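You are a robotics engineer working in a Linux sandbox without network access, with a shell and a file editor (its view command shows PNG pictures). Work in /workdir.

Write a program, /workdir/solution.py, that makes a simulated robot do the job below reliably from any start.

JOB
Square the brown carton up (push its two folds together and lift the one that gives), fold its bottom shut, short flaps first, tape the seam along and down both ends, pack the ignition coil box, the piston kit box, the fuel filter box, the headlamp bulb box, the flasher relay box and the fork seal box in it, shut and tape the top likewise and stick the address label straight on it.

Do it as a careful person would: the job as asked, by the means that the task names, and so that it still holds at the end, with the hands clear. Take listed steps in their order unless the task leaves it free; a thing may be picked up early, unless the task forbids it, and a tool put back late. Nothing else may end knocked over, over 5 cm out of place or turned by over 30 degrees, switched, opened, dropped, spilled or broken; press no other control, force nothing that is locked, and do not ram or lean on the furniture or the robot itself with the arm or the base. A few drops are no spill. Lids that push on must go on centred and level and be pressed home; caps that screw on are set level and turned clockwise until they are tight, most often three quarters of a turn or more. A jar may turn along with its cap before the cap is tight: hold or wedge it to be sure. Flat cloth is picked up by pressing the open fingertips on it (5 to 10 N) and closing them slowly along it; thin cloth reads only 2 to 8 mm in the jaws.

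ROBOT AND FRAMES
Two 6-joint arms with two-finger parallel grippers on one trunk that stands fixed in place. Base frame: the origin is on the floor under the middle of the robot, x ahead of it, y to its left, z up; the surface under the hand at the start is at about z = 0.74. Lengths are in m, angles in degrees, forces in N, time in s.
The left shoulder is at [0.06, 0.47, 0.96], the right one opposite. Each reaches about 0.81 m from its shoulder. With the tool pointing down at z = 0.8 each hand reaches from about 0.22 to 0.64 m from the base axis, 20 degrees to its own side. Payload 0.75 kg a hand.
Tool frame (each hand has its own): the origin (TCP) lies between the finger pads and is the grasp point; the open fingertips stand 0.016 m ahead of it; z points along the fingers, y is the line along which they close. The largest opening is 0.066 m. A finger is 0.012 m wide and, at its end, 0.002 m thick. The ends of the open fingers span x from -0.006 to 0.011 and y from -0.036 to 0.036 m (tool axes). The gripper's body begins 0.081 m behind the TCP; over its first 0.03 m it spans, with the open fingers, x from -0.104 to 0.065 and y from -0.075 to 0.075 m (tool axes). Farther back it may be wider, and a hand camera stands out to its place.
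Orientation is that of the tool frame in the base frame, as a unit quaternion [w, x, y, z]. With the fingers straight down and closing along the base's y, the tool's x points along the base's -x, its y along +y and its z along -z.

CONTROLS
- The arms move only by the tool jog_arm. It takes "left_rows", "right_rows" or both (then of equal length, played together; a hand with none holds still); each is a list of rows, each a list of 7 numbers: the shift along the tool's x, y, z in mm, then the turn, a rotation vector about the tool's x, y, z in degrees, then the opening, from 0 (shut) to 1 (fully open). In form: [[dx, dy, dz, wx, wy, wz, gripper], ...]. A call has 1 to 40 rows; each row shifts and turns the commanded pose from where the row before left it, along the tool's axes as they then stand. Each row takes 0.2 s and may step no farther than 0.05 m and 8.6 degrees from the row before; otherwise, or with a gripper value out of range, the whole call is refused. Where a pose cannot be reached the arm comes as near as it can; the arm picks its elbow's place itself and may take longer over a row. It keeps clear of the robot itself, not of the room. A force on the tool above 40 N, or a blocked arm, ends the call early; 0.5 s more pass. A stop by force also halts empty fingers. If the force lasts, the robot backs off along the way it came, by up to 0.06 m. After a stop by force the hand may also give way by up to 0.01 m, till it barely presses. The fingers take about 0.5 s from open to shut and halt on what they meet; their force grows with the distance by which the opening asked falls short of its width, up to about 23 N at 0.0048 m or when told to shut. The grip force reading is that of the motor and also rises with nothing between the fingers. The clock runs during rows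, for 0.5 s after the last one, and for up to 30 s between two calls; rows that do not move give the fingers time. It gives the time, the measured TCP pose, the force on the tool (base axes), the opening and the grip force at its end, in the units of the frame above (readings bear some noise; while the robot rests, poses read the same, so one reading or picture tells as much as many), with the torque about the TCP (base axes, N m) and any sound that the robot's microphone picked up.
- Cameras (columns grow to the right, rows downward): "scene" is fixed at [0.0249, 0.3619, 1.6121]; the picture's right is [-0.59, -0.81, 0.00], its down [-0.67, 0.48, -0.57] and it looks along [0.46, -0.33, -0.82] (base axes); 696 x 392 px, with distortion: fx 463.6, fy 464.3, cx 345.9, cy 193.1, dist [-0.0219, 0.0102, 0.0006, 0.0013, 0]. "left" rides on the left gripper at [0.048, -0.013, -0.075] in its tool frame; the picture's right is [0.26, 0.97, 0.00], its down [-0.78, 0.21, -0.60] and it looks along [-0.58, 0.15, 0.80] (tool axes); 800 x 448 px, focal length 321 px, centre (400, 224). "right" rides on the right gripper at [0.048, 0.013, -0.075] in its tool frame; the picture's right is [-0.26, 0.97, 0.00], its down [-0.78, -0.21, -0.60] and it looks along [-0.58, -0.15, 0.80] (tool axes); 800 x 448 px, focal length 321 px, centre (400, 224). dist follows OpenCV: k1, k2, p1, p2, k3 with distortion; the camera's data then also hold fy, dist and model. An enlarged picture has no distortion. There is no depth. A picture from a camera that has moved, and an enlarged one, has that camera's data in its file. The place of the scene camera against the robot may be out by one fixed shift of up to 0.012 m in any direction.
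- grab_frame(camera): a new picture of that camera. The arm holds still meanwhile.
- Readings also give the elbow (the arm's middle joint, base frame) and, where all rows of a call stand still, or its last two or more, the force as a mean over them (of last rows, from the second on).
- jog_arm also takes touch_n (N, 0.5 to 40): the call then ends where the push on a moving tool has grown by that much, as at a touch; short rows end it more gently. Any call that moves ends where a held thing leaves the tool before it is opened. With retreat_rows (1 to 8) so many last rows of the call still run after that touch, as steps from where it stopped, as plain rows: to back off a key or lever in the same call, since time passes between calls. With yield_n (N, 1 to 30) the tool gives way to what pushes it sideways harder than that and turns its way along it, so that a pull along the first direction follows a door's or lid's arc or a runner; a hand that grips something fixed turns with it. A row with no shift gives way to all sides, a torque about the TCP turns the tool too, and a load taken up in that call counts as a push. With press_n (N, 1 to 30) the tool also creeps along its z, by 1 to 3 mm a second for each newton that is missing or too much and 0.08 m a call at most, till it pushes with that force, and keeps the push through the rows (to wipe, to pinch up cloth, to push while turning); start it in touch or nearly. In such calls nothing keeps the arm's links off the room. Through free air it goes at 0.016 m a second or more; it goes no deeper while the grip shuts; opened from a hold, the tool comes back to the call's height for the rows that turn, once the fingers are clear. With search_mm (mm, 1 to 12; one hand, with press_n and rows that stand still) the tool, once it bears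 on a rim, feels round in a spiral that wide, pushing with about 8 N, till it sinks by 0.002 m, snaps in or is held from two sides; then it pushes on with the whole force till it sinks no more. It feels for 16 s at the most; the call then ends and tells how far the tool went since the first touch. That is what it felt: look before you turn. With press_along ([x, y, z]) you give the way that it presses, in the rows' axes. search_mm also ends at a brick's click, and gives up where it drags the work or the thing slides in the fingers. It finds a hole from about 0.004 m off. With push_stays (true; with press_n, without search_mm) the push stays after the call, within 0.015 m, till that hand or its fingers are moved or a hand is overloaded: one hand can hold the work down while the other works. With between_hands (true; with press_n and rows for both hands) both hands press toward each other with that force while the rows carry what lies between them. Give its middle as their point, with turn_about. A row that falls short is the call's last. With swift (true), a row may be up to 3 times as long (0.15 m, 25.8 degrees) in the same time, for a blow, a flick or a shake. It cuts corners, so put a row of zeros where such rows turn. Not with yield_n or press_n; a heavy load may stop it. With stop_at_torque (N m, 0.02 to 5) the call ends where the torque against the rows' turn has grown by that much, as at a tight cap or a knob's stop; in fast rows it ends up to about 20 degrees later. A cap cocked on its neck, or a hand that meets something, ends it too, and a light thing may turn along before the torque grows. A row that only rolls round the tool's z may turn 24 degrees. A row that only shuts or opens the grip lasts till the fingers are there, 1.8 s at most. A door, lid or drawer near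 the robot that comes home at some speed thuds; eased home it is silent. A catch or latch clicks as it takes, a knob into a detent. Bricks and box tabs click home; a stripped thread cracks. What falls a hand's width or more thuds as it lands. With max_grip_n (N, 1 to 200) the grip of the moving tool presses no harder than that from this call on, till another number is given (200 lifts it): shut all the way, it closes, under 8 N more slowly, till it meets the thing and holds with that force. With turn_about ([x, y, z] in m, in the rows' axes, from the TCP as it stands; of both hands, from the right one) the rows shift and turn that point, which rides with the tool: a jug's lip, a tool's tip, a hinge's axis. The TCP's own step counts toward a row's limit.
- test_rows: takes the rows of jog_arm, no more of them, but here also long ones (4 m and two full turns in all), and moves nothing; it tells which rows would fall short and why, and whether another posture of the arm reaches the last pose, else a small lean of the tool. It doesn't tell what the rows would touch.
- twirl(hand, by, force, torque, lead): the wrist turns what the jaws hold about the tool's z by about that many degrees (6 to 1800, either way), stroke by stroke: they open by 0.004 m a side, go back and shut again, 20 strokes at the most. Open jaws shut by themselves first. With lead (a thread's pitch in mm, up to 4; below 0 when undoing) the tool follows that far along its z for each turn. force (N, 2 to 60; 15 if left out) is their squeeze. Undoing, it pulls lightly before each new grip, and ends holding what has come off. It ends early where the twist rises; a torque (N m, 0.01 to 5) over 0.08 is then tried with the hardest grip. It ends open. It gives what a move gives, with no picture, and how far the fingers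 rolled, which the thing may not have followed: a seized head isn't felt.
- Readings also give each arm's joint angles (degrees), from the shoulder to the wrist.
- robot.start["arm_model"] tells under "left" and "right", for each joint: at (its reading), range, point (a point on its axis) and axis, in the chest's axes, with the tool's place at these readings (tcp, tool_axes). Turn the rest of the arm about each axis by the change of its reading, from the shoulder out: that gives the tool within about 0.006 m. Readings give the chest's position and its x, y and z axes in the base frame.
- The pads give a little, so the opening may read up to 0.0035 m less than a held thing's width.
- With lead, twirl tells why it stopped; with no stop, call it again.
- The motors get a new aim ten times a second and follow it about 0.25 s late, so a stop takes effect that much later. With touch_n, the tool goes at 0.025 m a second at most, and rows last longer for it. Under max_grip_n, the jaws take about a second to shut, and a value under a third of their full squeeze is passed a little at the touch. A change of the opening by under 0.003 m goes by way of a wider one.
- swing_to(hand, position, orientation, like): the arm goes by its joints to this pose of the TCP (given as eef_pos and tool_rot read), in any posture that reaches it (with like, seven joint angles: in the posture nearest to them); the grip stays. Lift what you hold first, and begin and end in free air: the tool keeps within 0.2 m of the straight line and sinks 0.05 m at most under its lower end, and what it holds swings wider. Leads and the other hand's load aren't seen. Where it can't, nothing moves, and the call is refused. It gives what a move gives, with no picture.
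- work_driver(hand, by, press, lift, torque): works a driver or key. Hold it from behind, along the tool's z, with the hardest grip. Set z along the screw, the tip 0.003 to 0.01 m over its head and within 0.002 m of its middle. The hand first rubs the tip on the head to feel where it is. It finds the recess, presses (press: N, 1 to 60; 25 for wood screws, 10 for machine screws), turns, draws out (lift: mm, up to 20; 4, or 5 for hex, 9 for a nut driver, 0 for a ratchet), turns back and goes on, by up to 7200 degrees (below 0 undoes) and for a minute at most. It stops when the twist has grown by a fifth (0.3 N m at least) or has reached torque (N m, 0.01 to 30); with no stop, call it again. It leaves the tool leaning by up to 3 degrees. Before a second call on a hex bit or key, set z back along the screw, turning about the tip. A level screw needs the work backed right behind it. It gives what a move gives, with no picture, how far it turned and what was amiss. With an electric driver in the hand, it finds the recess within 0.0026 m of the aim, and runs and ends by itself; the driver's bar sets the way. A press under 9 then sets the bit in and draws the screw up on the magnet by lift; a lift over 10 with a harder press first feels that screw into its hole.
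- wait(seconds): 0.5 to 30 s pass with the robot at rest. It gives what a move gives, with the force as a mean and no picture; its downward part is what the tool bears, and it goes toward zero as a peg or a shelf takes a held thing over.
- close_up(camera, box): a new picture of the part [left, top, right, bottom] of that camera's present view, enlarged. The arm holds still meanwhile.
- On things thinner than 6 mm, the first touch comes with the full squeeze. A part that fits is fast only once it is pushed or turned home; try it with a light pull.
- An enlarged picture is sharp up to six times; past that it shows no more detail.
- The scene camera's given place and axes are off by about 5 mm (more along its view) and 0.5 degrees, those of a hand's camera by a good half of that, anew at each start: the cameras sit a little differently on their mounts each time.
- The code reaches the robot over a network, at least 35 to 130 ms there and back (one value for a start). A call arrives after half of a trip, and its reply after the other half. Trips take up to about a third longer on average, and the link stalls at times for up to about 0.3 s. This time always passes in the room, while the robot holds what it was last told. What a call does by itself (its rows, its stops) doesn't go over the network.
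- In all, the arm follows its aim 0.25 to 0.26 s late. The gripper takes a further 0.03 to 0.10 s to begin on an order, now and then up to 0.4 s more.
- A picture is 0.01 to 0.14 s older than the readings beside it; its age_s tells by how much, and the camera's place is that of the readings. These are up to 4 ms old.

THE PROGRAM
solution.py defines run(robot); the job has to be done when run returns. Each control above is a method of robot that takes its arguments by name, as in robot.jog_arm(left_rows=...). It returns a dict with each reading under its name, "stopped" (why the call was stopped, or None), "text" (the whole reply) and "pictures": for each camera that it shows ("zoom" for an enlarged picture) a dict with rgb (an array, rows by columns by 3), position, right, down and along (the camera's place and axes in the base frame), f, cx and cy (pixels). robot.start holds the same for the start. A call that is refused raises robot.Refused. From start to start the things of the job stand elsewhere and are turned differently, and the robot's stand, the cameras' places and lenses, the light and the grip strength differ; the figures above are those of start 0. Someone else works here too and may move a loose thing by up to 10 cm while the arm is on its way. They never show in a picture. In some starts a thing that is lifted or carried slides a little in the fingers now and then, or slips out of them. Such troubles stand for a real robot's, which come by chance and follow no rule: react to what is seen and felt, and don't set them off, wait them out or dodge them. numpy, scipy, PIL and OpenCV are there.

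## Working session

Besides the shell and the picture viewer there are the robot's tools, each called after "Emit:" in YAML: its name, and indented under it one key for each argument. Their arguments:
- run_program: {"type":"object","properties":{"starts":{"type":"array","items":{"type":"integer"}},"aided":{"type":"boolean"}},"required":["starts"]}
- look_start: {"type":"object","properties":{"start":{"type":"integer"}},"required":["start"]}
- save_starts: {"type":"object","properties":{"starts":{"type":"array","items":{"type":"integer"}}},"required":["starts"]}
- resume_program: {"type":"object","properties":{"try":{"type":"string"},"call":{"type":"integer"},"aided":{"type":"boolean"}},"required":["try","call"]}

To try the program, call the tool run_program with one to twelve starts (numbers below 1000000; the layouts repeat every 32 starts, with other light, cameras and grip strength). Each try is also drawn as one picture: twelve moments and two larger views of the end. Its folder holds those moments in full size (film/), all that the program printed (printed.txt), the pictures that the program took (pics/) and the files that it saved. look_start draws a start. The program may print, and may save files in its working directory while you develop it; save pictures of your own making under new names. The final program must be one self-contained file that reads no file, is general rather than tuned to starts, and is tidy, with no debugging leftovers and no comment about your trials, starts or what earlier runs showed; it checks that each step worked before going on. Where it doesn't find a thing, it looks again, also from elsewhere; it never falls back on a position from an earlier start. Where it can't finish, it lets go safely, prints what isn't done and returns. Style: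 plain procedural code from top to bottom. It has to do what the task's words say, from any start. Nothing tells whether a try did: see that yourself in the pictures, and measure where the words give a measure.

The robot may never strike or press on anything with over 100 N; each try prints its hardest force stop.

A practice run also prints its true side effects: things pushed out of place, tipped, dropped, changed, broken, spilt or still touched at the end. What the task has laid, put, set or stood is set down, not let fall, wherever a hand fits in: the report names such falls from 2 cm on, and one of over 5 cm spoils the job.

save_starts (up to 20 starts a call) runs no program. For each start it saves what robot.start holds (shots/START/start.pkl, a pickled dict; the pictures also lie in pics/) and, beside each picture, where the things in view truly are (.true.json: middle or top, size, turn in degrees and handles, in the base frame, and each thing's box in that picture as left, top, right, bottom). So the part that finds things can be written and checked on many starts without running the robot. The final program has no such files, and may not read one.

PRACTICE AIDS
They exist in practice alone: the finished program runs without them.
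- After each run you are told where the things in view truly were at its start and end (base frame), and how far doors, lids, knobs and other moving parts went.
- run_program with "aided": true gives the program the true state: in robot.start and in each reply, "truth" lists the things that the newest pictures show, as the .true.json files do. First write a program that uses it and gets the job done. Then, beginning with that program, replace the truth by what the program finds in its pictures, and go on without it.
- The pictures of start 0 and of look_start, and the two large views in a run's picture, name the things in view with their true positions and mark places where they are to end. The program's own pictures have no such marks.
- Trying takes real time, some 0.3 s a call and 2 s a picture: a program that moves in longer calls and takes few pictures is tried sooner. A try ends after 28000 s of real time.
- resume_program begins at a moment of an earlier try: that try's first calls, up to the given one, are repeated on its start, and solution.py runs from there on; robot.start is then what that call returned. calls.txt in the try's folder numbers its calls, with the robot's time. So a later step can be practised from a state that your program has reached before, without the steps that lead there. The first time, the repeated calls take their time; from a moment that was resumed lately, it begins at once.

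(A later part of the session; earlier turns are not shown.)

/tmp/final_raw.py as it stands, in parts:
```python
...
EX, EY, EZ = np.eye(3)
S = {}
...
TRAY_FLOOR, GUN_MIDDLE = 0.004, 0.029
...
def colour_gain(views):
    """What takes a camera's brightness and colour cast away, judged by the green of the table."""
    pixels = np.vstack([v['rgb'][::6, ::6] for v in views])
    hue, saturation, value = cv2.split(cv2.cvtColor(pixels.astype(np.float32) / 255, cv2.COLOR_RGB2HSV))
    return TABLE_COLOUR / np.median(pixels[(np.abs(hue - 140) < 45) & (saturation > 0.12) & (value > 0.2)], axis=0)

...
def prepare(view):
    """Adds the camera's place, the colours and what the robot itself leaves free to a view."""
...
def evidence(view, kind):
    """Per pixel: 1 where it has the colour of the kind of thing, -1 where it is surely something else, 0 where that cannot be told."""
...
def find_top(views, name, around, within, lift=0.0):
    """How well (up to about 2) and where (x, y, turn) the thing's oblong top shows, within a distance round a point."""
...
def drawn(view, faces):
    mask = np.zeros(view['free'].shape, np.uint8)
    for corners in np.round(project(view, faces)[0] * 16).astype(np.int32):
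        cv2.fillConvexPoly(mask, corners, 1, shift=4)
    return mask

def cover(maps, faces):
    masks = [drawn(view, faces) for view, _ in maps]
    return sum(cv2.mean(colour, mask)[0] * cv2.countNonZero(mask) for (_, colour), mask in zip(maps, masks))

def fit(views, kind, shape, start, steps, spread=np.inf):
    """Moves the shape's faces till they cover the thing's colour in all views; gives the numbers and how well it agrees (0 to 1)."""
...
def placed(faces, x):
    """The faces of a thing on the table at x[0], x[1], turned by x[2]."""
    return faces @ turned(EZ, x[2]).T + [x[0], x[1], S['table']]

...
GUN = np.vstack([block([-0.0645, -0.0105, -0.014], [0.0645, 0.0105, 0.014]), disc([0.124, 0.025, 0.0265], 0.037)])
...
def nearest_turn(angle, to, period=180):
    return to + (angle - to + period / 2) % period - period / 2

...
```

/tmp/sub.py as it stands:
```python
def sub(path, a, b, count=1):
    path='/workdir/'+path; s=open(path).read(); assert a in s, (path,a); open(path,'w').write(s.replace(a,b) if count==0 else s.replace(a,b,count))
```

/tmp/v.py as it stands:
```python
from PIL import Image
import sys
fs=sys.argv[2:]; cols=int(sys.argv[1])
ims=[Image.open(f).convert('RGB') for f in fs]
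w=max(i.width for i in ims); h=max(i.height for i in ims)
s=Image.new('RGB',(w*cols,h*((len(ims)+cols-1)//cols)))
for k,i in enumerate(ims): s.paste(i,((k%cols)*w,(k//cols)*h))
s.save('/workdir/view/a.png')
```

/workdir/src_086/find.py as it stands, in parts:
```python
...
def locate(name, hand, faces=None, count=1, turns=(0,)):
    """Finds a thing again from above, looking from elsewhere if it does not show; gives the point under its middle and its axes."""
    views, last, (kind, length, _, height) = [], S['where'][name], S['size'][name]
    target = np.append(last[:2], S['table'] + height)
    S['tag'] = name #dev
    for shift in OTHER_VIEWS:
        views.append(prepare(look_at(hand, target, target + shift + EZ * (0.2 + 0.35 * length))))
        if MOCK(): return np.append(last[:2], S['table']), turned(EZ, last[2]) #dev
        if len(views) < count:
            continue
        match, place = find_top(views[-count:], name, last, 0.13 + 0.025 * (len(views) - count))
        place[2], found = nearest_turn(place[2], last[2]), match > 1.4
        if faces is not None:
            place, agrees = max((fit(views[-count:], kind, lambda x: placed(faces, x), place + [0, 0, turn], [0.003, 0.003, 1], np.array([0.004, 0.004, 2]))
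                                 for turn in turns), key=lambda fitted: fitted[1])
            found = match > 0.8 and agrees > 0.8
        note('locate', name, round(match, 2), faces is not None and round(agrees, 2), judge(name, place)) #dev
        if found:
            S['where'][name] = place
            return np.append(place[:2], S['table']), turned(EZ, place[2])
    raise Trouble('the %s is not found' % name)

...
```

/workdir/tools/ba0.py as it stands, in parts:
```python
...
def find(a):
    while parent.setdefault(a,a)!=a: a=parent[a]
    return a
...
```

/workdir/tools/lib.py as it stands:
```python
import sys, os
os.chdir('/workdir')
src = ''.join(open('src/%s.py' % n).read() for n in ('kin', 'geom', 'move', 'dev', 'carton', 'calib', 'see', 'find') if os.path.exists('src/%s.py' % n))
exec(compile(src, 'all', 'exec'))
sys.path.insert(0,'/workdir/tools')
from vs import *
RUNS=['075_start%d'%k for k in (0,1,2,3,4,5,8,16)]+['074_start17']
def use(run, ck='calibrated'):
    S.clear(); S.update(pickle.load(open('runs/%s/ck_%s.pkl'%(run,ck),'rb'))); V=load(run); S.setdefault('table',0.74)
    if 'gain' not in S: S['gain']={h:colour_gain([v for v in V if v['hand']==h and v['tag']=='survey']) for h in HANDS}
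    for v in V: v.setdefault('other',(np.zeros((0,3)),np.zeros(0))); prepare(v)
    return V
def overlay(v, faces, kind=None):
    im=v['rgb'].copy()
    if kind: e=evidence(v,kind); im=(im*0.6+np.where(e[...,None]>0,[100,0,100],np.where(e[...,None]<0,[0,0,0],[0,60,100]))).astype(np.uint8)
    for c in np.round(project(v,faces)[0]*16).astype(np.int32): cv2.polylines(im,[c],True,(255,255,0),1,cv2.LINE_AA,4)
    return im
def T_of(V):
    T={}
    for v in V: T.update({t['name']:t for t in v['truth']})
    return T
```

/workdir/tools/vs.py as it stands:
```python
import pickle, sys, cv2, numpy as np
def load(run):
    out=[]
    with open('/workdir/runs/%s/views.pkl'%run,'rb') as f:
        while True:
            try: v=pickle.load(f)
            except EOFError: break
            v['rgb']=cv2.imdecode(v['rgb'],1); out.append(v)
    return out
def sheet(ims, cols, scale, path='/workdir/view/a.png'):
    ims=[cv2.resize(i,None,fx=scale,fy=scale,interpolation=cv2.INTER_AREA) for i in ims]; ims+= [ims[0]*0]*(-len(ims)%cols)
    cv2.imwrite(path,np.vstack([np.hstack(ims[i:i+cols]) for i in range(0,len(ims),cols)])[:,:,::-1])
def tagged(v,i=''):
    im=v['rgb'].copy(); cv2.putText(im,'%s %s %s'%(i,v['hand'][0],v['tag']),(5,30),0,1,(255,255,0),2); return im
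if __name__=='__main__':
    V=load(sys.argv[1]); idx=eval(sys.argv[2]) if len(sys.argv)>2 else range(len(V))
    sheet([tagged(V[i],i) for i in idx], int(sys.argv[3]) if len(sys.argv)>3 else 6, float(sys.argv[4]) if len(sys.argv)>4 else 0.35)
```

View /workdir/view/a.png

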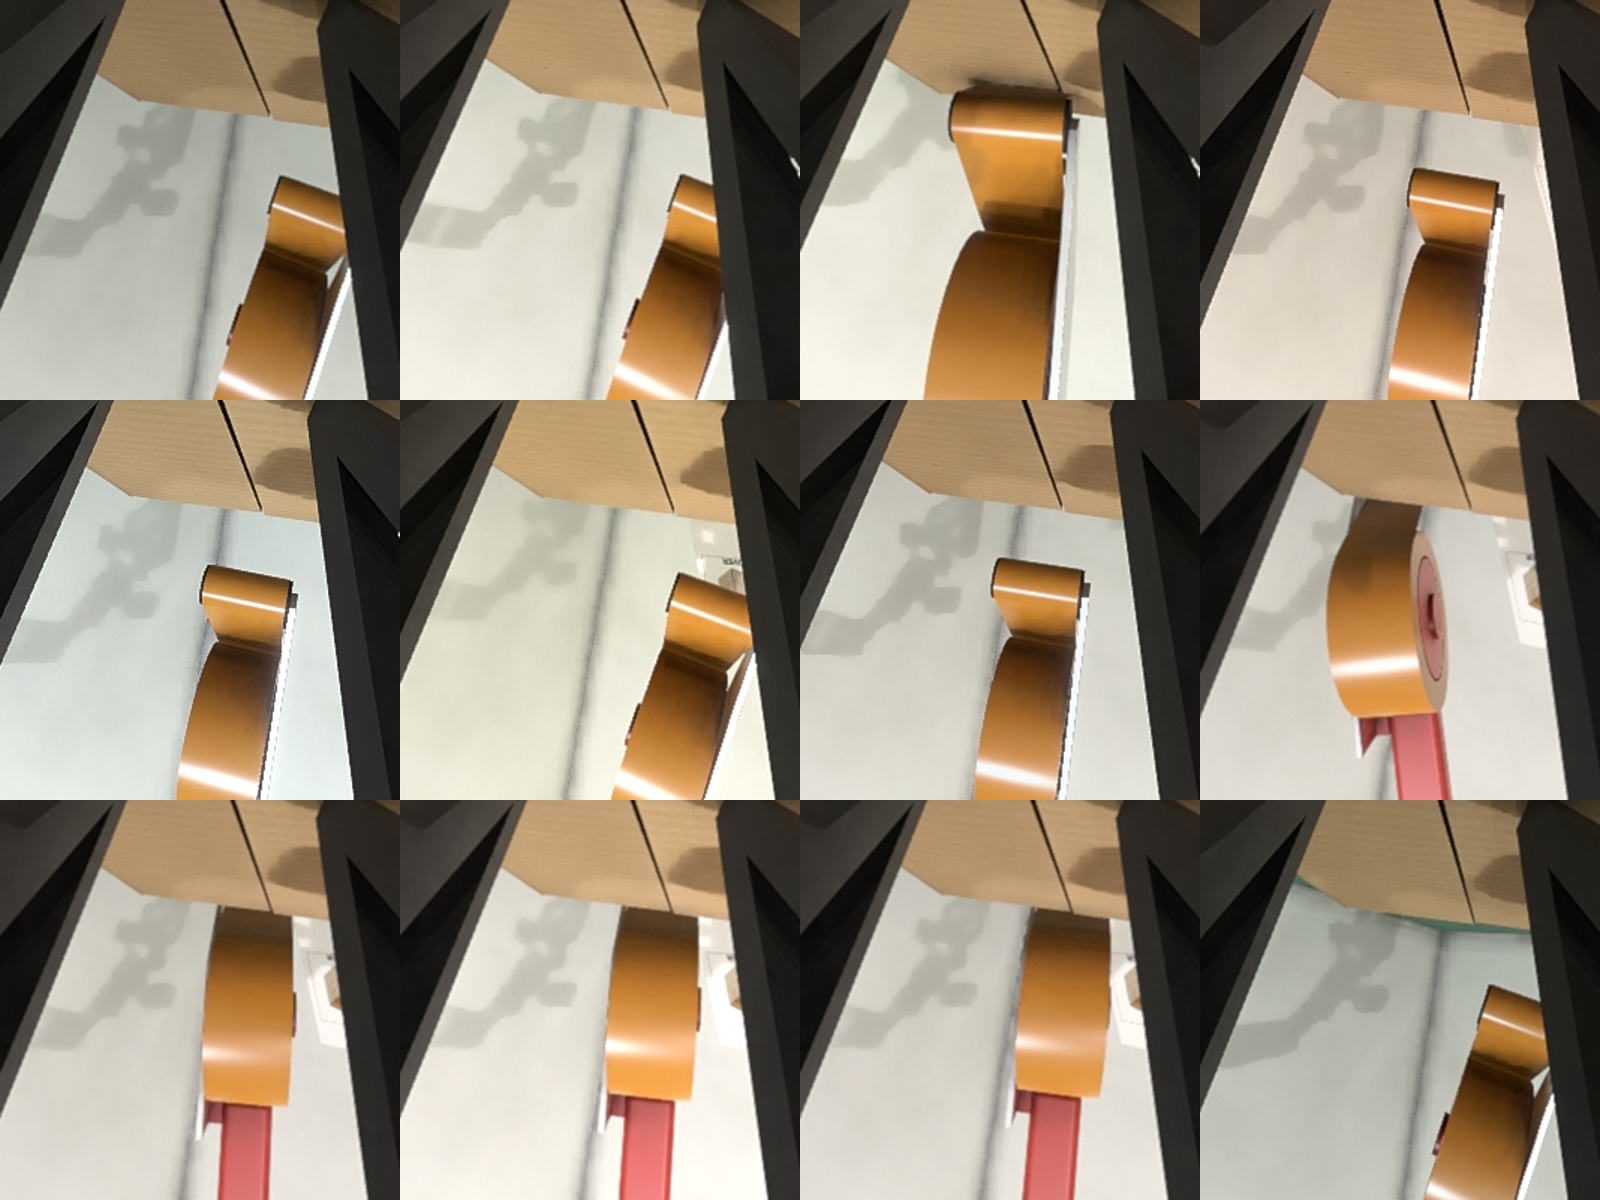

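```bash
cd /workdir && cat src/calib.py src/pack.py src/label.py
```

```text
def take_picture(hand):
    take_reply(S['robot'].wait(seconds=0.5))
    reply = S['robot'].grab_frame(camera=hand)
    return dump(view_from(hand, reply['pictures'][hand], S['q'][hand])) #dev
    return view_from(hand, reply['pictures'][hand], S['q'][hand])

def view_from(hand, picture, q):
    return dict(hand=hand, q=q.copy(), opening=S['reply'][hand + '_grip_width'], other=arm_spheres(HANDS[hand == 'left']),
                rgb=picture['rgb'], f=picture['f'], centre=np.array([picture['cx'], picture['cy']]))

def camera_place(view):
    p, R = fk(view['hand'], view['q'] + S['offset'][view['hand']])
    shift, turn = S['mount'][view['hand']]
    return p + R @ shift, R @ turn

def finger_mask(views):
    """Where a hand camera sees past its own open fingers."""
    dark = (np.percentile([v['rgb'].max(axis=2) for v in views], 80, axis=0) < 110).astype(np.uint8)
    return 1 - cv2.dilate(cv2.morphologyEx(dark, cv2.MORPH_OPEN, np.ones((5, 5))), np.ones((13, 13)))

def find_tracks(views):
    """Spots that three or more pictures show: picture number, spot number and direction for each sighting."""
    sift, matcher, rays, marks = cv2.SIFT_create(1500, contrastThreshold=0.02), cv2.BFMatcher(), [], []
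    for v in views:
        keys, described = sift.detectAndCompute(cv2.cvtColor(v['rgb'], cv2.COLOR_RGB2GRAY), S['clear'][v['hand']])
        rays.append(np.column_stack([(np.array([k.pt for k in keys]) + 0.25 - v['centre']) / v['f'], np.ones(len(keys))]))
        marks.append(np.sqrt(described / described.sum(axis=1, keepdims=True)))
    first, places, links = np.cumsum([0] + [len(r) for r in rays]), [camera_place(v) for v in views], []
    for i in range(len(views)):
        for j in range(i):
            pairs = np.array([(m.queryIdx, m.trainIdx) for m, n in matcher.knnMatch(marks[i], marks[j], k=2) if m.distance < 0.78 * n.distance], int).reshape(-1, 2)
            across = np.cross(rays[i][pairs[:, 0]] @ places[i][1].T, rays[j][pairs[:, 1]] @ places[j][1].T)
            pairs = pairs[np.abs(across @ (places[i][0] - places[j][0])) < 0.06 * np.linalg.norm(across, axis=1)]
            if len(pairs) >= 15:
                agree = cv2.findEssentialMat(rays[i][pairs[:, 0], :2], rays[j][pairs[:, 1], :2], np.eye(3), cv2.RANSAC, 0.999, 1.2 / views[i]['f'])[1]
                if agree is not None and agree.sum() >= 14:
                    links += list(pairs[agree[:, 0] > 0] + [first[i], first[j]])
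    spot = connected_components(coo_matrix((np.ones(len(links)), np.transpose(links)), shape=(first[-1],) * 2), directed=False)[1]
    picture = np.repeat(np.arange(len(views)), np.diff(first))
    sightings, pictures = np.bincount(spot), np.bincount(np.unique([spot, picture], axis=1)[0])
    good = ((sightings >= 3) & (sightings == pictures))[spot]
    return picture[good], np.unique(spot[good], return_inverse=True)[1], np.vstack(rays)[good]

def add_up(index, values):
    total = np.zeros((index.max() + 1, *values.shape[1:]))
    np.add.at(total, index, values)
    return total

def adjust(views, picture, spot, rays):
    """Finds the joints' offsets and the cameras' mounts that bring all sightings of each spot together."""
    count, f = len(views), views[0]['f']
    spread = np.concatenate([np.tile([0.015, 0.012, 0.012, 0.04, 0.025, 0.05] + [0.003] * 3 + [0.005] * 3, 2), np.tile([0.001] * 3 + [0.003] * 3, count)])
    x, nominal, points = np.zeros(len(spread)), dict(S['mount']), None
    for k in range(30):
        for n, h in enumerate(HANDS):
            S['offset'][h], shift, turn = np.split(x[12 * n:12 * n + 12].copy(), [6, 9])
            S['mount'][h] = (nominal[h][0] + shift, rotvec(turn) @ nominal[h][1])
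        centres, axes, rates = np.zeros((count, 3)), np.zeros((count, 3, 3)), np.zeros((count, 6, len(x)))
        for i, v in enumerate(views):
            (c, C), (_, R, joints, joint_axes) = camera_place(v), chain(v['hand'], v['q'] + S['offset'][v['hand']])
            own, arm = 24 + 6 * i, 12 * HANDS.index(v['hand'])
            centres[i], axes[i] = c + x[own:own + 3], rotvec(x[own + 3:own + 6]) @ C
            rates[i, :, arm:arm + 12] = np.hstack([np.vstack([np.cross(joint_axes, c - joints).T, joint_axes.T]), np.kron(np.eye(2), R)])
            rates[i, :, own:own + 6] = np.eye(6)
        if points is None:
            along = np.einsum('nij,nj->ni', axes[picture], rays / np.linalg.norm(rays, axis=1, keepdims=True))
            off_ray = np.eye(3) - along[:, :, None] * along[:, None]
            points = np.linalg.solve(add_up(spot, off_ray) + np.diag([1e-6, 1e-6, 0.05]), add_up(spot, off_ray @ centres[picture, :, None]) + [[0], [0], [0.05 * 0.77]])[..., 0]
        toward = points[spot] - centres[picture]
        seen = np.einsum('nji,nj->ni', axes[picture], toward)
        depth = np.maximum(seen[:, 2:], 0.05)
        miss = (seen[:, :2] / depth - rays[:, :2]) * f
        error = np.linalg.norm(miss, axis=1)
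        weight = 2 * (1 + (error / max(0.8, 20 * 0.75 ** k)) ** 2) ** (-0.5 if k < 12 else -1) * (seen[:, 2] > 0.08)
        by_point = (np.eye(2, 3) - seen[:, :2, None] / depth[:, None] * EZ) @ axes[picture].transpose(0, 2, 1) * (f * weight / depth[:, 0])[:, None, None]
        by_x = np.concatenate([-by_point, np.cross(by_point, toward[:, None])], axis=2) @ rates[picture]
        miss = (miss * weight[:, None])[..., None]
        inverse = np.linalg.inv(add_up(spot, by_point.transpose(0, 2, 1) @ by_point) + np.eye(3) * 100)
        mixed, pull = add_up(spot, by_point.transpose(0, 2, 1) @ by_x), add_up(spot, by_point.transpose(0, 2, 1) @ miss)
        flat = lambda a: a.reshape(-1, a.shape[-1])
        normal = flat(by_x).T @ flat(by_x) - flat(mixed).T @ flat(inverse @ mixed) + np.diag(spread ** -2)
        step = np.linalg.solve(normal, (flat(mixed).T @ flat(inverse @ pull) - flat(by_x).T @ flat(miss))[:, 0] - x / spread ** 2)
        x += step
        points -= (inverse @ (pull + mixed @ step[:, None]))[..., 0]
    S['ba'] = dict(points=points, good=np.bincount(spot, error < 1) >= 3, count=np.bincount(picture, error < 1, count), x=x, cov=np.linalg.inv(normal), error=error) #dev
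    return np.bincount(picture, error < 1, count)

def looking(hand, eye, target, roll):
    """The hand's pose in which its camera, at the eye, has the target a little above the open fingers."""
    shift, turn = S['mount'][hand]
    R = tool(target - eye, -EY) @ turned(EZ, roll) @ turned(EX, -14) @ turn.T
    return eye - R @ shift, R, 1

def look_at(hand, target, eye, rolls=range(0, 360, 20)):
    """A picture of the target from the eye's place, or from as near to it as the arm gets."""
    other, here, dice = arm_spheres(HANDS[hand == 'left']), S['aim'][hand] + S['offset'][hand], np.random.default_rng(0)
    for spread in np.linspace(0, 0.15, 31):
        near = eye + dice.normal(0, spread, 3)
        goals = [looking(hand, near, target, roll) for roll in rolls]
        options = [(np.abs(q - here).max(), goal) for goal in goals for q in postures(hand, goal)
                   if margin(q) > 6 and abs(q[4]) > 0.25 and gaps(hand, q, other, 1).min() > 0.015]
        if options:
            swing(**{hand: min(options, key=lambda option: option[0])[1]})
            return take_picture(hand)
    raise Trouble('the %s camera gets no view' % hand)

SURVEY = [(0.30, 0.30, 1.10, 0.50, 0.33, -30), (0.49, 0.38, 1.00, 0.65, -0.05, -60), (0.21, -0.02, 1.17, 0.50, -0.15, 150), (0.21, -0.03, 1.15, 0.50, 0.00, 150),
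          (0.49, 0.40, 1.10, 0.45, -0.15, -150), (0.44, 0.40, 0.96, 0.60, -0.10, -105), (0.28, 0.02, 1.05, 0.55, 0.10, -60), (0.32, 0.02, 1.00, 0.60, 0.10, -60),
          (0.30, 0.05, 1.13, 0.65, 0.25, -45), (0.30, 0.17, 0.95, 0.50, 0.10, -75), (0.43, 0.39, 0.96, 0.60, 0.00, -75), (0.49, 0.34, 1.00, 0.60, -0.10, 75)]

def park(*hands):
    for hand in hands:
        swing(**{hand: (np.array([0.27, 0.36 * np.sign(SHOULDER[hand][1]), 1.02]), tool(-EZ + EX * 0.2, -EX), 1)})

def calibrate():
    """Pictures from many postures tell how far the arms and their cameras are from where they are read."""
    views = []
    park('right')
    for hand, side in zip(HANDS, (1, -1)):
        for x, y, z, far, across, roll in SURVEY:
            views.append(look_at(hand, np.array([far, across * side, 0.76]), np.array([x, y * side, z]), [roll * side]))
        S['clear'][hand], S['gain'][hand] = finger_mask(views[-len(SURVEY):]), colour_gain(views[-len(SURVEY):])
        park(hand)
    matched = adjust(views, *find_tracks(views))
    note('calibrated', matched.astype(int).tolist(), [np.degrees(S['offset'][h]).round(1).tolist() for h in HANDS], (S['ba']['x'][24:].reshape(-1, 6).std(0) * 1e3).round(1)) #dev
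    if min((matched.reshape(2, -1) >= 15).sum(axis=1)) < len(SURVEY) / 2:
        raise Trouble('the cameras show too little to calibrate the arms')
    return [prepare(v) for v in views]

def turn_over():
    """The carton comes to stand beside the tray, where the left hand reaches all of its floor."""
    short = max(0.164 - tray_edge(), 0)
    (rim, B), place = S['carton'], np.array([0.38 - min(0.5 * short, 0.018), 0.027 - short, 134 - min(110 * short, 4)])
    start, end = (rim - EZ * 0.07, B), (np.append(place[:2], S['table'] + BOARD + 0.069), turned(EZ, place[2]))
    aloft = (np.array([0.385, -0.02, 0.93]), turned(EZ, 160))
    carry_between_hands([([(start, 0, 32)], 0.02), ([(shifted(start, EZ * 0.04), 0, 25), (aloft, 14, 0)], 0.08), ([(aloft, roll, 0) for roll in range(30, 181, 30)], 0.1),
                         ([(shifted(end, EZ * 0.06), 180, -25), (shifted(end, EZ * 0.015), 180, -38)], 0.08), ([(end, 180, -38)], 0.03)], 7)
    S['carton'], S['shear'] = (np.append(place[:2], S['table'] + BOARD + 2 * HH), end[1]), 0
    keep_clear_of_carton()
    slide_carton(place)

def holding_box(name, middle, axes, opening=0, back=0.0):
    """The left hand, leaning along the box, with its fingertips on both sides of the box's top."""
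    height, n = S['size'][name][3] - TRAY_FLOOR, BOXES[name][1]
    R = axes @ tool([-sind(28), 0, -cosd(28)], EX)
    return middle + axes @ [abs(n) - 0.025, 0, height / 2 + 0.002] - R[:, 2] * back, R, opening

def take_box(name):
    width, top = S['size'][name][2:]
    for attempt in range(6):
        foot, axes = locate(name, 'left')
        middle, loose = foot + EZ * (top + TRAY_FLOOR) / 2, min(1, (width + 0.02) / MAX_OPENING)
        ways = [[holding_box(name, middle, a, 1, 0.09), holding_box(name, middle, a, 1, 0.05), holding_box(name, middle, a, loose), holding_box(name, middle + EZ * 0.05, a)]
                for a in (axes, axes @ turned(EZ, 180))]
        toward_carton = -carton_frame()[2] * np.sign(BOXES[name][1]) - EX * 0.9
        hover, near, around, lifted = max(ways, key=lambda way: min(ease('left', way), 0.025) - 0.01 * way[0][1][:, 2] @ toward_carton)
        swing(left=[hover, around, lifted])
        move(left=near, speed=0.08)
        if not has_moved(name, 'left', foot, axes, 0.002 * attempt) and move(left=around, speed=0.025, touch_n=13):
            grip(left=0, rows=4)
            if MOCK(): return move(left=lifted, speed=0.1) #dev
            note('gripped', name, S['reply']['left_grip_width'], width) #dev
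            if abs(S['reply']['left_grip_width'] - width) < 0.006:
                S['held']['left'], S['way back'] = name, [lifted[:2], around[:2]]
                move(left=lifted, speed=0.1)
                if attempt > 1 or not has_moved(name, 'left', foot, axes, 0.006, 0.05):
                    return
                move(left=around[:2], speed=0.05)
                carry_nothing('left')
            grip(left=loose, rows=4)
        move(left=hover[:2], speed=0.08)
    raise Trouble('the %s cannot be picked up' % name)

def put_box_in(name):
    (_, length, width, top), (u, n, floor) = S['size'][name], BOXES[name]
    height, side, tilt = top - TRAY_FLOOR, np.sign(n), 20 * np.sign(u)
    rim, B = S['carton']
    p, R, _ = holding_box(name, np.zeros(3), np.eye(3))
    S['load']['left'] = np.array([(*(EX * a - p) @ R, 0.03) for a in (0.02 - length / 2, length / 2 - 0.02)])

    def inside(u, n, z, tilt):
        return holding_box(name, np.append(rim[:2], S['table'] + z) + B @ [u, n, 0], B @ turned(EY, -tilt) @ turned(EZ, -side * 90))

    low = floor + height / 2 * cosd(tilt) + width / 2 * abs(sind(tilt))
    u -= np.sign(u) * (height / 2 * abs(sind(tilt)) + width / 2 * (1 - cosd(tilt)))
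    way_in = [inside(0.04, 0, 0.225, -20), inside(0.02, n * 0.5, 0.165, -10), inside(u * 0.55 + 0.01, n, 0.12, tilt * 0.5), inside(u, n, max(low + 0.015, 0.075), tilt), inside(u, n, low + 0.002, tilt)]
    note('ease', name, [round(ease('left', [w]) * 1e3) for w in way_in]) #dev
    swing(left=way_in, speed=0.8, spare=14)
    mock_free('body') #dev
    move(left=way_in[1:3], speed=0.1)
    move(left=way_in[3:], speed=0.025, touch_n=20)
    rep('down', ['left']); note('joints', np.degrees(S['q']['left']).round(), np.degrees(S['cmd']['left']).round()) #dev
    carry_nothing('left')
    loose = min(1, (width + 0.007) / MAX_OPENING)
    grip(left=loose, rows=4)
    move(left=[(*w[:2], loose) for w in way_in[-2::-1] if w[0][2] > aimed('left')[0][2]], speed=0.12)
    S['tag'] = 'packed'; rep('out', ['left'], pic=rim) #dev
    t = truth().get(name); t and note('   ', name, ((A(*t['centre']) - rim) @ B * 1e3).round(), t['yaw'], t['tilt']) #dev
    mock_free() #dev

def pack(name):
    for _ in range(3):
        see_carton(('right', 'right'))
        try:
            take_box(name)
            put_box_in(name)
            if is_in_carton(name):
                return
        except Slipped:
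            note('SLIPPED', name, pose('left')[0]) #dev
            come_away('left', carton_frame()[0][2] + FLAP + 0.04)
        if not find_fallen_box(name) and is_in_carton(name):
            return
    raise Trouble('the %s does not get into the carton' % name)

LABEL_LENGTH, LABEL_ASIDE = THINGS['label'][1], 0.03

def pinching(middle, along, pitch, ahead=0.0, lift=0.0, opening=0):
    """The fingertips over and under the near end of a label."""
    R = tool(along * cosd(pitch) - EZ * sind(pitch), np.cross(EZ, along))
    return tip(middle + along * (ahead + 0.014 - LABEL_LENGTH / 2) + EZ * lift, R, opening)

def take_label():
    for attempt in range(4):
        middle, along = see_label()
        at = lambda *w: pinching(middle, along, 35, *w)
        way = [at(-0.026, 0.06, 0.3), at(-0.024, 0.003 * attempt * (-1) ** attempt, 0.3), at(0, -0.002, 0.3)]
        swing(right=way)
        move(right=way[1], speed=0.08)
        settle('right')
        move(right=way[2], speed=0.04)
        grip(right=0, rows=5)
        rep('pinched', ['right']); show('address') #dev
        move(right=[at(-0.01, 0.005), at(-0.022, 0.02), at(-0.032, 0.05)], speed=0.04)
        move(right=at(-0.02, 0.12), speed=0.1)
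        S['tag'] = 'feeder' #dev
        view = prepare(take_picture('right'))
        white = evidence(view, 'white')[drawn(view, placed(block([0, -0.03, 0], [0.05, 0.03, THINGS['label'][3]])[:1], S['where']['label'])) > 0]
        note('white left on the feeder', (white > 0).sum(), len(white)); show('address') #dev
        if MOCK(): white = np.zeros(1) #dev
        if (white > 0).sum() <= 0.45 * len(white):
            R = aimed('right')[1]
            S['load']['right'] = np.array([(*(R.T @ (along * cosd(a) - EZ * sind(a)) * d + [x, 0, 0.016]), 0.022) for d in (0.03, 0.085) for x in (-0.018, 0.018) for a in (10, 45)])
            return
    raise Trouble('the label does not come off its feeder')

def lay_label():
    rim, U, N = carton_frame()
    at = lambda *w: pinching(rim + N * LABEL_ASIDE + EZ * BOARD, -U, *w)
    swing(right=[at(38, 0.01, 0.105), at(40, 0, 0.01), at(40, -0.04, 0.01)], speed=0.7)
    rep('over', ['right'], pic=rim); show('address') #dev
    move(right=[at(39, 0.008, 0.06), at(40, 0, 0.025)], speed=0.05)
    move(right=at(40, -0.002, 0.014), speed=0.02)
    rep('down', ['right'], pic=rim); show('address') #dev
    grip(right=0.1)
    move(right=at(40, -0.03, 0.012, 0.1), speed=0.02)
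    move(right=at(40, -0.045, 0.05, 0.1), speed=0.06)
    carry_nothing('right')
    rep('left', ['right'], pic=rim); show('address') #dev

def press_label():
    rim, U, N = carton_frame()
    R = tool(-EZ - U * 0.15, U)
    dab = lambda u, z: tip(rim + N * LABEL_ASIDE + U * u + EZ * (BOARD + z), R, 0.7)
    swing(right=[dab(-0.045, 0.04), dab(0.05, 0)])
    for u in (-0.045, -0.021, 0.003, 0.027, 0.05):
        move(right=[dab(u, 0.018), dab(u, 0.004)], speed=0.08)
        move(right=[dab(u, 0)] * 4, speed=0.02, push={'right': -EZ * 7})
        rep('dabbed', ['right'], pic=rim); show('address') #dev
        move(right=dab(u, 0.018), speed=0.04)
    move(right=dab(u, 0.07))

def stick_label():
    rim, U, N = carton_frame()
    park('left')
    take_label()
    lay_label()
    press_label()
    see_carton(('right', 'right'))
    S['where']['label'] = np.append((rim + N * LABEL_ASIDE)[:2], np.degrees(np.arctan2(U[1], U[0])))
    S['size']['label'] = (*THINGS['label'][:3], 2 * HH + 2 * BOARD - 0.002)
    askew = np.degrees(np.arcsin(see_label()[1] @ carton_frame()[2]))
    note('label askew', askew) #dev
    if abs(askew) > 6:
        raise Trouble('the label lies %.0f degrees askew' % abs(askew))
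```

```bash
cd /workdir && ls runs | tail -30 && cat > /tmp/g.py <<'E'
exec(open('/workdir/tools/lib.py').read())
import glob, json
from PIL import Image
def both(v, last):
    match, place = find_top([v], 'tape gun', last, 0.13)
    place[2] = nearest_turn(place[2], last[2]); faces = GUN + EZ * GUN_MIDDLE
    out=[]
    for turn in (0,180):
        x, a = fit([v], 'red', lambda x: placed(faces, x), place + [0,0,turn], [0.003,0.003,1], np.array([0.004,0.004,2]))
        maps=[(v, evidence(v,'red'))]
        out.append((x.round(3).tolist(), round(a,3), round(cover(maps, placed(faces,x))), round(cover(maps, placed(faces[6:],x))), int(drawn(v, placed(faces[6:],x)).sum())))
    return round(match,2), out
runs=sorted(glob.glob('runs/08[56]_start*'))
for r in runs:
    r=r[5:]
    try: V=use(r,'find_the_things')
    except Exception as e: print(r, e); continue
    for v in V:
        if v['tag']=='tape gun':
            m,o=both(v, S['where']['tape gun']); print(r, m, o[0][1:], o[1][1:])
    del V
j=json.load(open('runs/089_start47/pics/279_right.json'))
rgb=np.array(Image.open('runs/089_start47/pics/279_right.png').convert('RGB'))
v=dict(hand='right', rgb=rgb, f=j['f'], centre=np.array([400.,224]), opening=0.066, other=(np.zeros((0,3)),np.zeros(0)))
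S['gain']['right']=colour_gain([v])
camera_place=lambda v:(np.array(j['position']), np.column_stack([j['right'],j['down'],j['along']]))
prepare(v); print(both(v, np.array([0.36,-0.33,0.])))
E
timeout 280 python3 /tmp/g.py
```

```text
084_start24
084_start25
084_start26
084_start27
085_start21
085_start26
085_start33
085_start36
085_start38
085_start39
085_start42
085_start45
086_start26
086_start32
086_start34
086_start35
086_start37
086_start40
086_start41
086_start58
087_start34
088_start34
089_start28
089_start29
089_start30
089_start31
089_start43
089_start44
089_start46
089_start47
085_start21 1.78 (np.float64(0.977), 11882, 6698, 7408) (np.float64(0.92), 4861, -341, 10530)
085_start21 1.81 (np.float64(0.984), 10735, 5475, 5629) (np.float64(0.973), 5323, -4, 327)
085_start26 1.05 (np.float64(0.976), 6758, 2795, 6848) (np.float64(0.356), -3025, -6647, 11622)
085_start33 1.75 (np.float64(0.978), 7033, 1529, 6165) (np.float64(0.972), 5484, 0, 4869)
085_start33 1.76 (np.float64(0.977), 7199, 1950, 5969) (np.float64(0.972), 5291, 0, 4888)
085_start36 1.74 (np.float64(0.978), 5633, 325, 6269) (np.float64(0.938), 5047, -192, 8697)
085_start36 1.74 (np.float64(0.978), 6205, 982, 6195) (np.float64(0.89), 4702, -480, 8585)
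085_start38 1.77 (np.float64(0.977), 8602, 3220, 7100) (np.float64(0.831), 4389, -907, 12169)
085_start38 1.74 (np.float64(0.969), 6289, 945, 6343) (np.float64(0.915), 5026, -349, 7363)
085_start39 1.82 (np.float64(0.973), 7574, 2111, 6394) (np.float64(0.95), 5364, -123, 6242)
085_start39 1.79 (np.float64(0.977), 7485, 2086, 6332) (np.float64(0.951), 5285, -111, 6523)
085_start42 1.66 (np.float64(0.987), 14498, 9208, 9322) (np.float64(0.851), 4453, -787, 8563)
085_start42 1.72 (np.float64(0.979), 10079, 4853, 7119) (np.float64(0.953), 5107, -142, 11219)
085_start45 1.82 (np.float64(0.979), 7863, 2423, 6214) (np.float64(0.972), 5383, -42, 6511)
085_start45 1.76 (np.float64(0.98), 7916, 2636, 6113) (np.float64(0.973), 5291, -24, 6168)
086_start26 0.81 (np.float64(0.974), 6372, 2772, 7047) (np.float64(0.327), -3622, -6944, 11904)
086_start26 0.7 (np.float64(0.98), 8112, 5349, 5799) (np.float64(0.893), 2573, -210, 1579)
086_start26 0.85 (np.float64(0.963), 4671, 2388, 3846) (np.float64(0.393), -1156, -3198, 4300)
086_start32 1.81 (np.float64(0.978), 7376, 2192, 6633) (np.float64(0.839), 4279, -825, 11946)
086_start32 1.72 (np.float64(0.978), 7131, 1881, 6082) (np.float64(0.942), 5071, -181, 5560)
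086_start34 0.86 (np.float64(0.969), 5317, 2288, 6022) (np.float64(0.595), 1085, -1681, 9909)
086_start34 1.74 (np.float64(0.98), 7973, 2852, 6847) (np.float64(0.973), 5145, -3, 11220)
086_start35 1.86 (np.float64(0.974), 6087, 788, 6255) (np.float64(0.898), 4822, -453, 7863)
086_start35 1.86 (np.float64(0.981), 10186, 4811, 5790) (np.float64(0.974), 5387, 0, 1459)
086_start35 1.9 (np.float64(0.982), 13645, 8915, 9127) (np.float64(0.905), 4384, -346, 7220)
086_start37 1.82 (np.float64(0.979), 10014, 4771, 7069) (np.float64(0.511), 327, -4911, 11373)
086_start37 1.82 (np.float64(0.977), 5624, 301, 6317) (np.float64(0.568), 1335, -3622, 8364)
086_start40 1.79 (np.float64(0.967), 13282, 7970, 8514) (np.float64(0.97), 5377, 0, 10054)
086_start40 1.81 (np.float64(0.967), 5324, -20, 6559) (np.float64(0.809), 4209, -1073, 9625)
086_start41 1.77 (np.float64(0.982), 7881, 2603, 6043) (np.float64(0.969), 5233, -36, 6052)
086_start41 1.75 (np.float64(0.983), 8117, 2810, 6160) (np.float64(0.967), 5288, -58, 6365)
086_start58 1.76 (np.float64(0.981), 9581, 4242, 5811) (np.float64(0.955), 5241, -110, 1466)
086_start58 1.84 (np.float64(0.982), 9964, 4598, 5818) (np.float64(0.946), 5299, -167, 1631)
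(1.91, [([0.393, -0.329, 3.88], np.float64(0.929), 12976, 8508, 8610), ([0.391, -0.329, 183.06], np.float64(0.964), 4594, -13, 6590)])
```

```bash
cd /workdir && cp -r src src_089 && cat tools/sub.py && python3 - <<'E'
exec(open('tools/sub.py').read())
sub('src/find.py', """            place, agrees = max((fit(views[-count:], kind, lambda x: placed(faces, x), place + [0, 0, turn], [0.003, 0.003, 1], np.array([0.004, 0.004, 2]))
                                 for turn in turns), key=lambda fitted: fitted[1])
            found = match > 0.8 and agrees > 0.8
""", """            fits = [fit(views[-count:], kind, lambda x: placed(faces, x), place + [0, 0, turn], [0.003, 0.003, 1], np.array([0.004, 0.004, 2])) for turn in turns]
            covered = [cover([(v, evidence(v, kind)) for v in views[-count:]], placed(faces, x)) for x, _ in fits]
            place, agrees = fits[np.argmax(covered)]
            found = match > 0.8 and agrees > 0.8 and (len(turns) == 1 or np.ptp(covered) > 500)
""")
E
ls shots
```

```text
def sub(path, a, b, count=1):
    path='/workdir/'+path; s=open(path).read(); assert a in s, (path,a); open(path,'w').write(s.replace(a,b) if count==0 else s.replace(a,b,count))
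0
1
10
11
12
13
14
15
16
17
18
19
2
3
4
5
6
7
8
9
```

Emit:
save_starts:
  starts: [28,29,30,31]

```text
shots/28: start.pkl, pics/000_scene.true.json, pics/000_right.true.json, pics/000_left.true.json
shots/29: start.pkl, pics/000_scene.true.json, pics/000_right.true.json, pics/000_left.true.json
shots/30: start.pkl, pics/000_scene.true.json, pics/000_right.true.json, pics/000_left.true.json
shots/31: start.pkl, pics/000_scene.true.json, pics/000_right.true.json, pics/000_left.true.json
```

View /workdir/runs/089_start44/film.png

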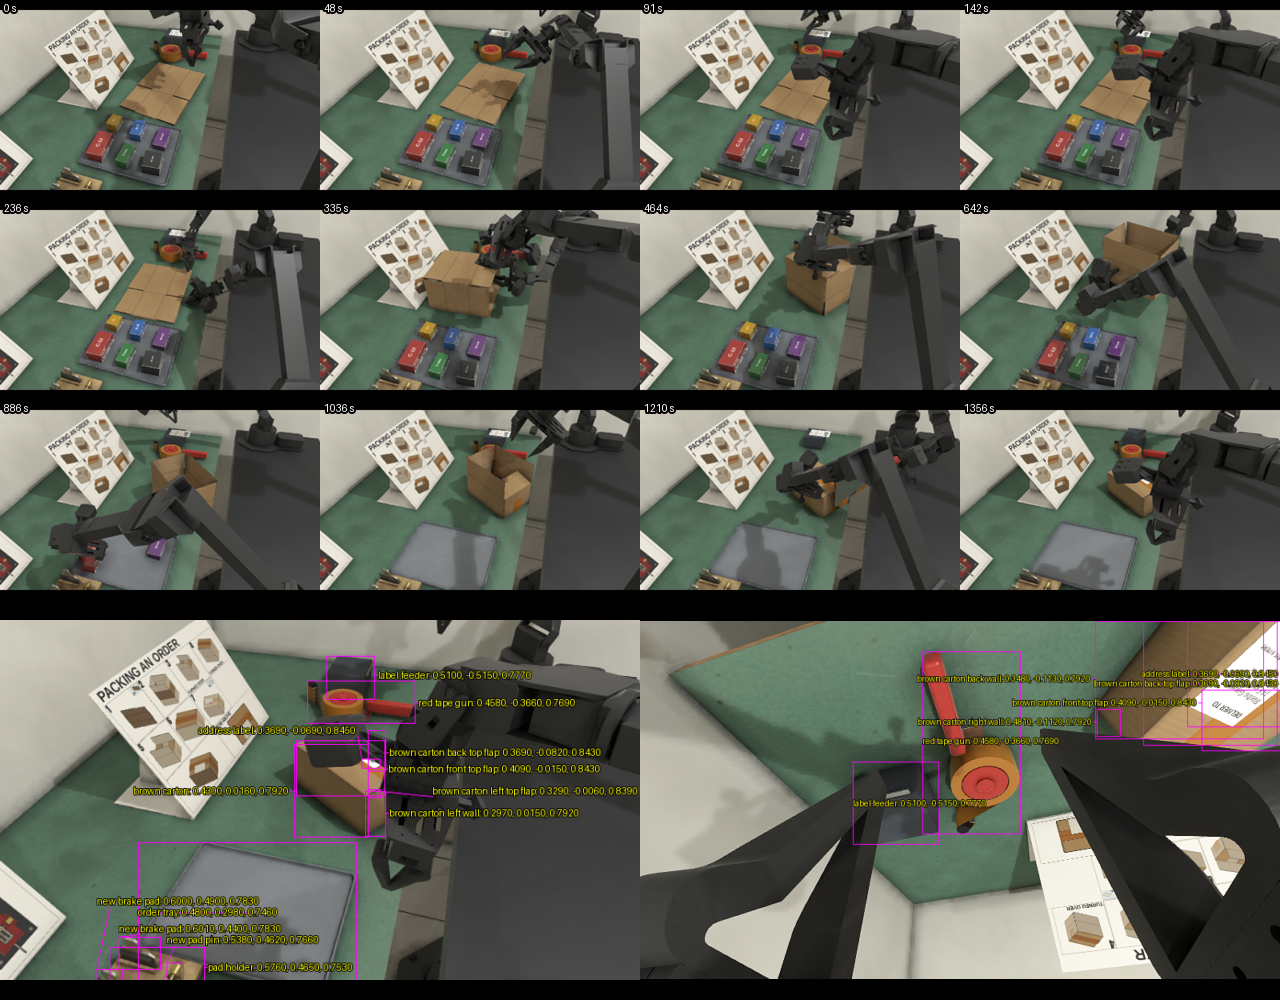

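Emit:
save_starts:
  starts: [20,21,22,23,24,25,26,27,44]

```text
shots/20: start.pkl, pics/000_scene.true.json, pics/000_right.true.json, pics/000_left.true.json
shots/21: start.pkl, pics/000_scene.true.json, pics/000_right.true.json, pics/000_left.true.json
shots/22: start.pkl, pics/000_scene.true.json, pics/000_right.true.json, pics/000_left.true.json
shots/23: start.pkl, pics/000_scene.true.json, pics/000_right.true.json, pics/000_left.true.json
shots/24: start.pkl, pics/000_scene.true.json, pics/000_right.true.json, pics/000_left.true.json
shots/25: start.pkl, pics/000_scene.true.json, pics/000_right.true.json, pics/000_left.true.json
shots/26: start.pkl, pics/000_scene.true.json, pics/000_right.true.json, pics/000_left.true.json
shots/27: start.pkl, pics/000_scene.true.json, pics/000_right.true.json, pics/000_left.true.json
shots/44: start.pkl, pics/000_scene.true.json, pics/000_right.true.json, pics/000_left.true.json
```

```bash
cd /workdir && cat > /tmp/lay.py <<'E'
import json, glob, numpy as np
for k in list(range(32))+[44]:
    T={}
    for f in glob.glob('shots/%d/pics/*.true.json'%k):
        d=json.load(open(f)); d=d if isinstance(d,list) else d.get('things',d)
        for t in d: T[t['name']]=t
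    if k==0: print(list(T))
    def P(n,off=0):
        t=T.get(n)
        return None if not t else (round(t['centre'][0]+off*np.cos(np.radians(t['yaw'])),3), round(t['centre'][1]+off*np.sin(np.radians(t['yaw'])),3), round(t['yaw']))
    tr=P('order tray'); e=tr and round(tr[1]-(0.3*abs(np.cos(np.radians(tr[2])))+0.23*abs(np.sin(np.radians(tr[2]))))/2,3)
    print(k,'flat',P('brown carton',0.075),'tray',tr,e,'gun',P('red tape gun'),'label',P('address label'),'holder',P('pad holder'))
E
python3 /tmp/lay.py; python3 /tmp/v.py 2 runs/089_start44/film/03_142s.png runs/089_start44/film/04_236s.png runs/089_start44/pics/100_left.png runs/089_start44/pics/116_left.png runs/089_start44/pics/103_left.png runs/089_start44/pics/119_left.png
```

```text
['brown carton', 'ignition coil box', 'brown carton inside', 'piston kit box', 'fuel filter box', 'headlamp bulb box', 'flasher relay box', 'fork seal box', 'address label', 'brown carton back bottom flap', 'order tray', 'brown carton front bottom flap', 'brown carton left bottom flap', 'new pad pin', 'brown carton back wall', 'brown carton left wall']
0 flat (np.float64(0.49), np.float64(-0.023), -93) tray (np.float64(0.46), np.float64(0.303), -92) 0.183 gun None label (np.float64(0.454), np.float64(-0.464), -107) holder None
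1 flat (np.float64(0.46), np.float64(-0.025), -90) tray (np.float64(0.457), np.float64(0.309), -98) 0.174 gun None label (np.float64(0.538), np.float64(-0.474), -98) holder None
2 flat (np.float64(0.446), np.float64(0.015), 173) tray (np.float64(0.491), np.float64(0.288), -94) 0.163 gun None label (np.float64(0.52), np.float64(-0.469), -101) holder (np.float64(0.575), np.float64(0.51), -90)
3 flat (np.float64(0.425), np.float64(-0.041), -91) tray (np.float64(0.438), np.float64(0.315), -96) 0.185 gun None label (np.float64(0.415), np.float64(-0.481), -84) holder None
4 flat (np.float64(0.418), np.float64(-0.019), -103) tray (np.float64(0.494), np.float64(0.312), -89) 0.194 gun None label (np.float64(0.55), np.float64(-0.464), -94) holder None
5 flat (np.float64(0.41), np.float64(-0.025), -90) tray (np.float64(0.432), np.float64(0.295), -89) 0.177 gun None label (np.float64(0.455), np.float64(-0.461), -93) holder (np.float64(0.525), np.float64(0.51), -90)
6 flat (np.float64(0.46), np.float64(-0.025), -90) tray None None gun None label (np.float64(0.493), np.float64(-0.467), -81) holder None
7 flat (np.float64(0.46), np.float64(-0.025), -90) tray (np.float64(0.449), np.float64(0.299), -93) 0.176 gun None label (np.float64(0.474), np.float64(-0.482), -76) holder (np.float64(0.575), np.float64(0.51), -90)
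8 flat (np.float64(0.477), np.float64(-0.022), -89) tray (np.float64(0.442), np.float64(0.3), -92) 0.18 gun None label (np.float64(0.491), np.float64(-0.462), -118) holder None
9 flat (np.float64(0.47), np.float64(-0.02), -95) tray (np.float64(0.432), np.float64(0.311), -95) 0.183 gun None label (np.float64(0.525), np.float64(-0.471), -85) holder None
10 flat (np.float64(0.413), np.float64(-0.022), -94) tray (np.float64(0.495), np.float64(0.312), -95) 0.184 gun None label (np.float64(0.465), np.float64(-0.482), -71) holder None
11 flat (np.float64(0.411), np.float64(-0.02), -92) tray (np.float64(0.465), np.float64(0.311), -88) 0.191 gun None label (np.float64(0.469), np.float64(-0.467), -86) holder None
12 flat (np.float64(0.45), np.float64(-0.076), -100) tray (np.float64(0.475), np.float64(0.258), -90) 0.143 gun None label (np.float64(0.484), np.float64(-0.515), -90) holder None
13 flat (np.float64(0.439), np.float64(-0.021), -101) tray (np.float64(0.48), np.float64(0.306), -89) 0.188 gun None label (np.float64(0.454), np.float64(-0.476), -94) holder (np.float64(0.575), np.float64(0.51), -90)
14 flat (np.float64(0.463), np.float64(-0.027), -103) tray (np.float64(0.459), np.float64(0.307), -92) 0.187 gun None label (np.float64(0.51), np.float64(-0.461), -105) holder None
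15 flat (np.float64(0.433), np.float64(-0.021), -91) tray (np.float64(0.458), np.float64(0.31), -87) 0.187 gun None label (np.float64(0.502), np.float64(-0.474), -102) holder None
16 flat (np.float64(0.471), np.float64(-0.005), 2) tray None None gun None label (np.float64(0.51), np.float64(-0.483), -69) holder None
17 flat (np.float64(0.46), np.float64(-0.025), -90) tray (np.float64(0.372), np.float64(0.325), -1) 0.173 gun None label (np.float64(0.411), np.float64(-0.466), -88) holder None
18 flat (np.float64(0.46), np.float64(-0.025), -90) tray (np.float64(0.418), np.float64(0.297), -90) 0.182 gun None label (np.float64(0.434), np.float64(-0.483), -72) holder None
19 flat (np.float64(0.459), np.float64(-0.021), -88) tray (np.float64(0.419), np.float64(0.313), -85) 0.185 gun None label (np.float64(0.463), np.float64(-0.464), -96) holder None
20 flat (np.float64(0.46), np.float64(-0.025), -90) tray (np.float64(0.432), np.float64(0.293), -90) 0.178 gun None label (np.float64(0.546), np.float64(-0.477), -81) holder None
21 flat (np.float64(0.473), np.float64(-0.024), -89) tray (np.float64(0.469), np.float64(0.293), -90) 0.178 gun None label (np.float64(0.456), np.float64(-0.475), -81) holder None
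22 flat (np.float64(0.401), np.float64(-0.022), -86) tray (np.float64(0.435), np.float64(0.304), -88) 0.184 gun None label (np.float64(0.396), np.float64(-0.482), -76) holder None
23 flat (np.float64(0.46), np.float64(-0.025), -90) tray (np.float64(0.462), np.float64(0.304), -85) 0.176 gun None label (np.float64(0.493), np.float64(-0.481), -85) holder None
24 flat (np.float64(0.468), np.float64(-0.018), -92) tray (np.float64(0.452), np.float64(0.311), 87) 0.188 gun None label (np.float64(0.506), np.float64(-0.464), -115) holder None
25 flat (np.float64(0.46), np.float64(-0.025), -90) tray (np.float64(0.442), np.float64(0.309), -85) 0.181 gun None label (np.float64(0.504), np.float64(-0.473), -76) holder None
26 flat (np.float64(0.355), np.float64(-0.09), -94) tray (np.float64(0.384), np.float64(0.255), -94) 0.13 gun None label (np.float64(0.496), np.float64(-0.523), -99) holder None
27 flat (np.float64(0.427), np.float64(-0.015), -96) tray (np.float64(0.474), np.float64(0.312), -90) 0.197 gun None label (np.float64(0.546), np.float64(-0.461), -115) holder None
28 flat (np.float64(0.46), np.float64(-0.025), -90) tray (np.float64(0.452), np.float64(0.302), -85) 0.174 gun None label (np.float64(0.462), np.float64(-0.487), -73) holder None
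29 flat (np.float64(0.46), np.float64(-0.025), -90) tray (np.float64(0.443), np.float64(0.292), -91) 0.174 gun None label (np.float64(0.447), np.float64(-0.463), -115) holder None
30 flat (np.float64(0.473), np.float64(-0.022), -90) tray None None gun (np.float64(0.442), np.float64(-0.274), 1) label (np.float64(0.538), np.float64(-0.479), -76) holder None
31 flat (np.float64(0.437), np.float64(-0.12), -88) tray (np.float64(0.4), np.float64(0.21), -87) 0.087 gun None label (np.float64(0.488), np.float64(-0.571), -101) holder None
44 flat (np.float64(0.45), np.float64(-0.076), -100) tray None None gun None label (np.float64(0.484), np.float64(-0.515), -90) holder None
```

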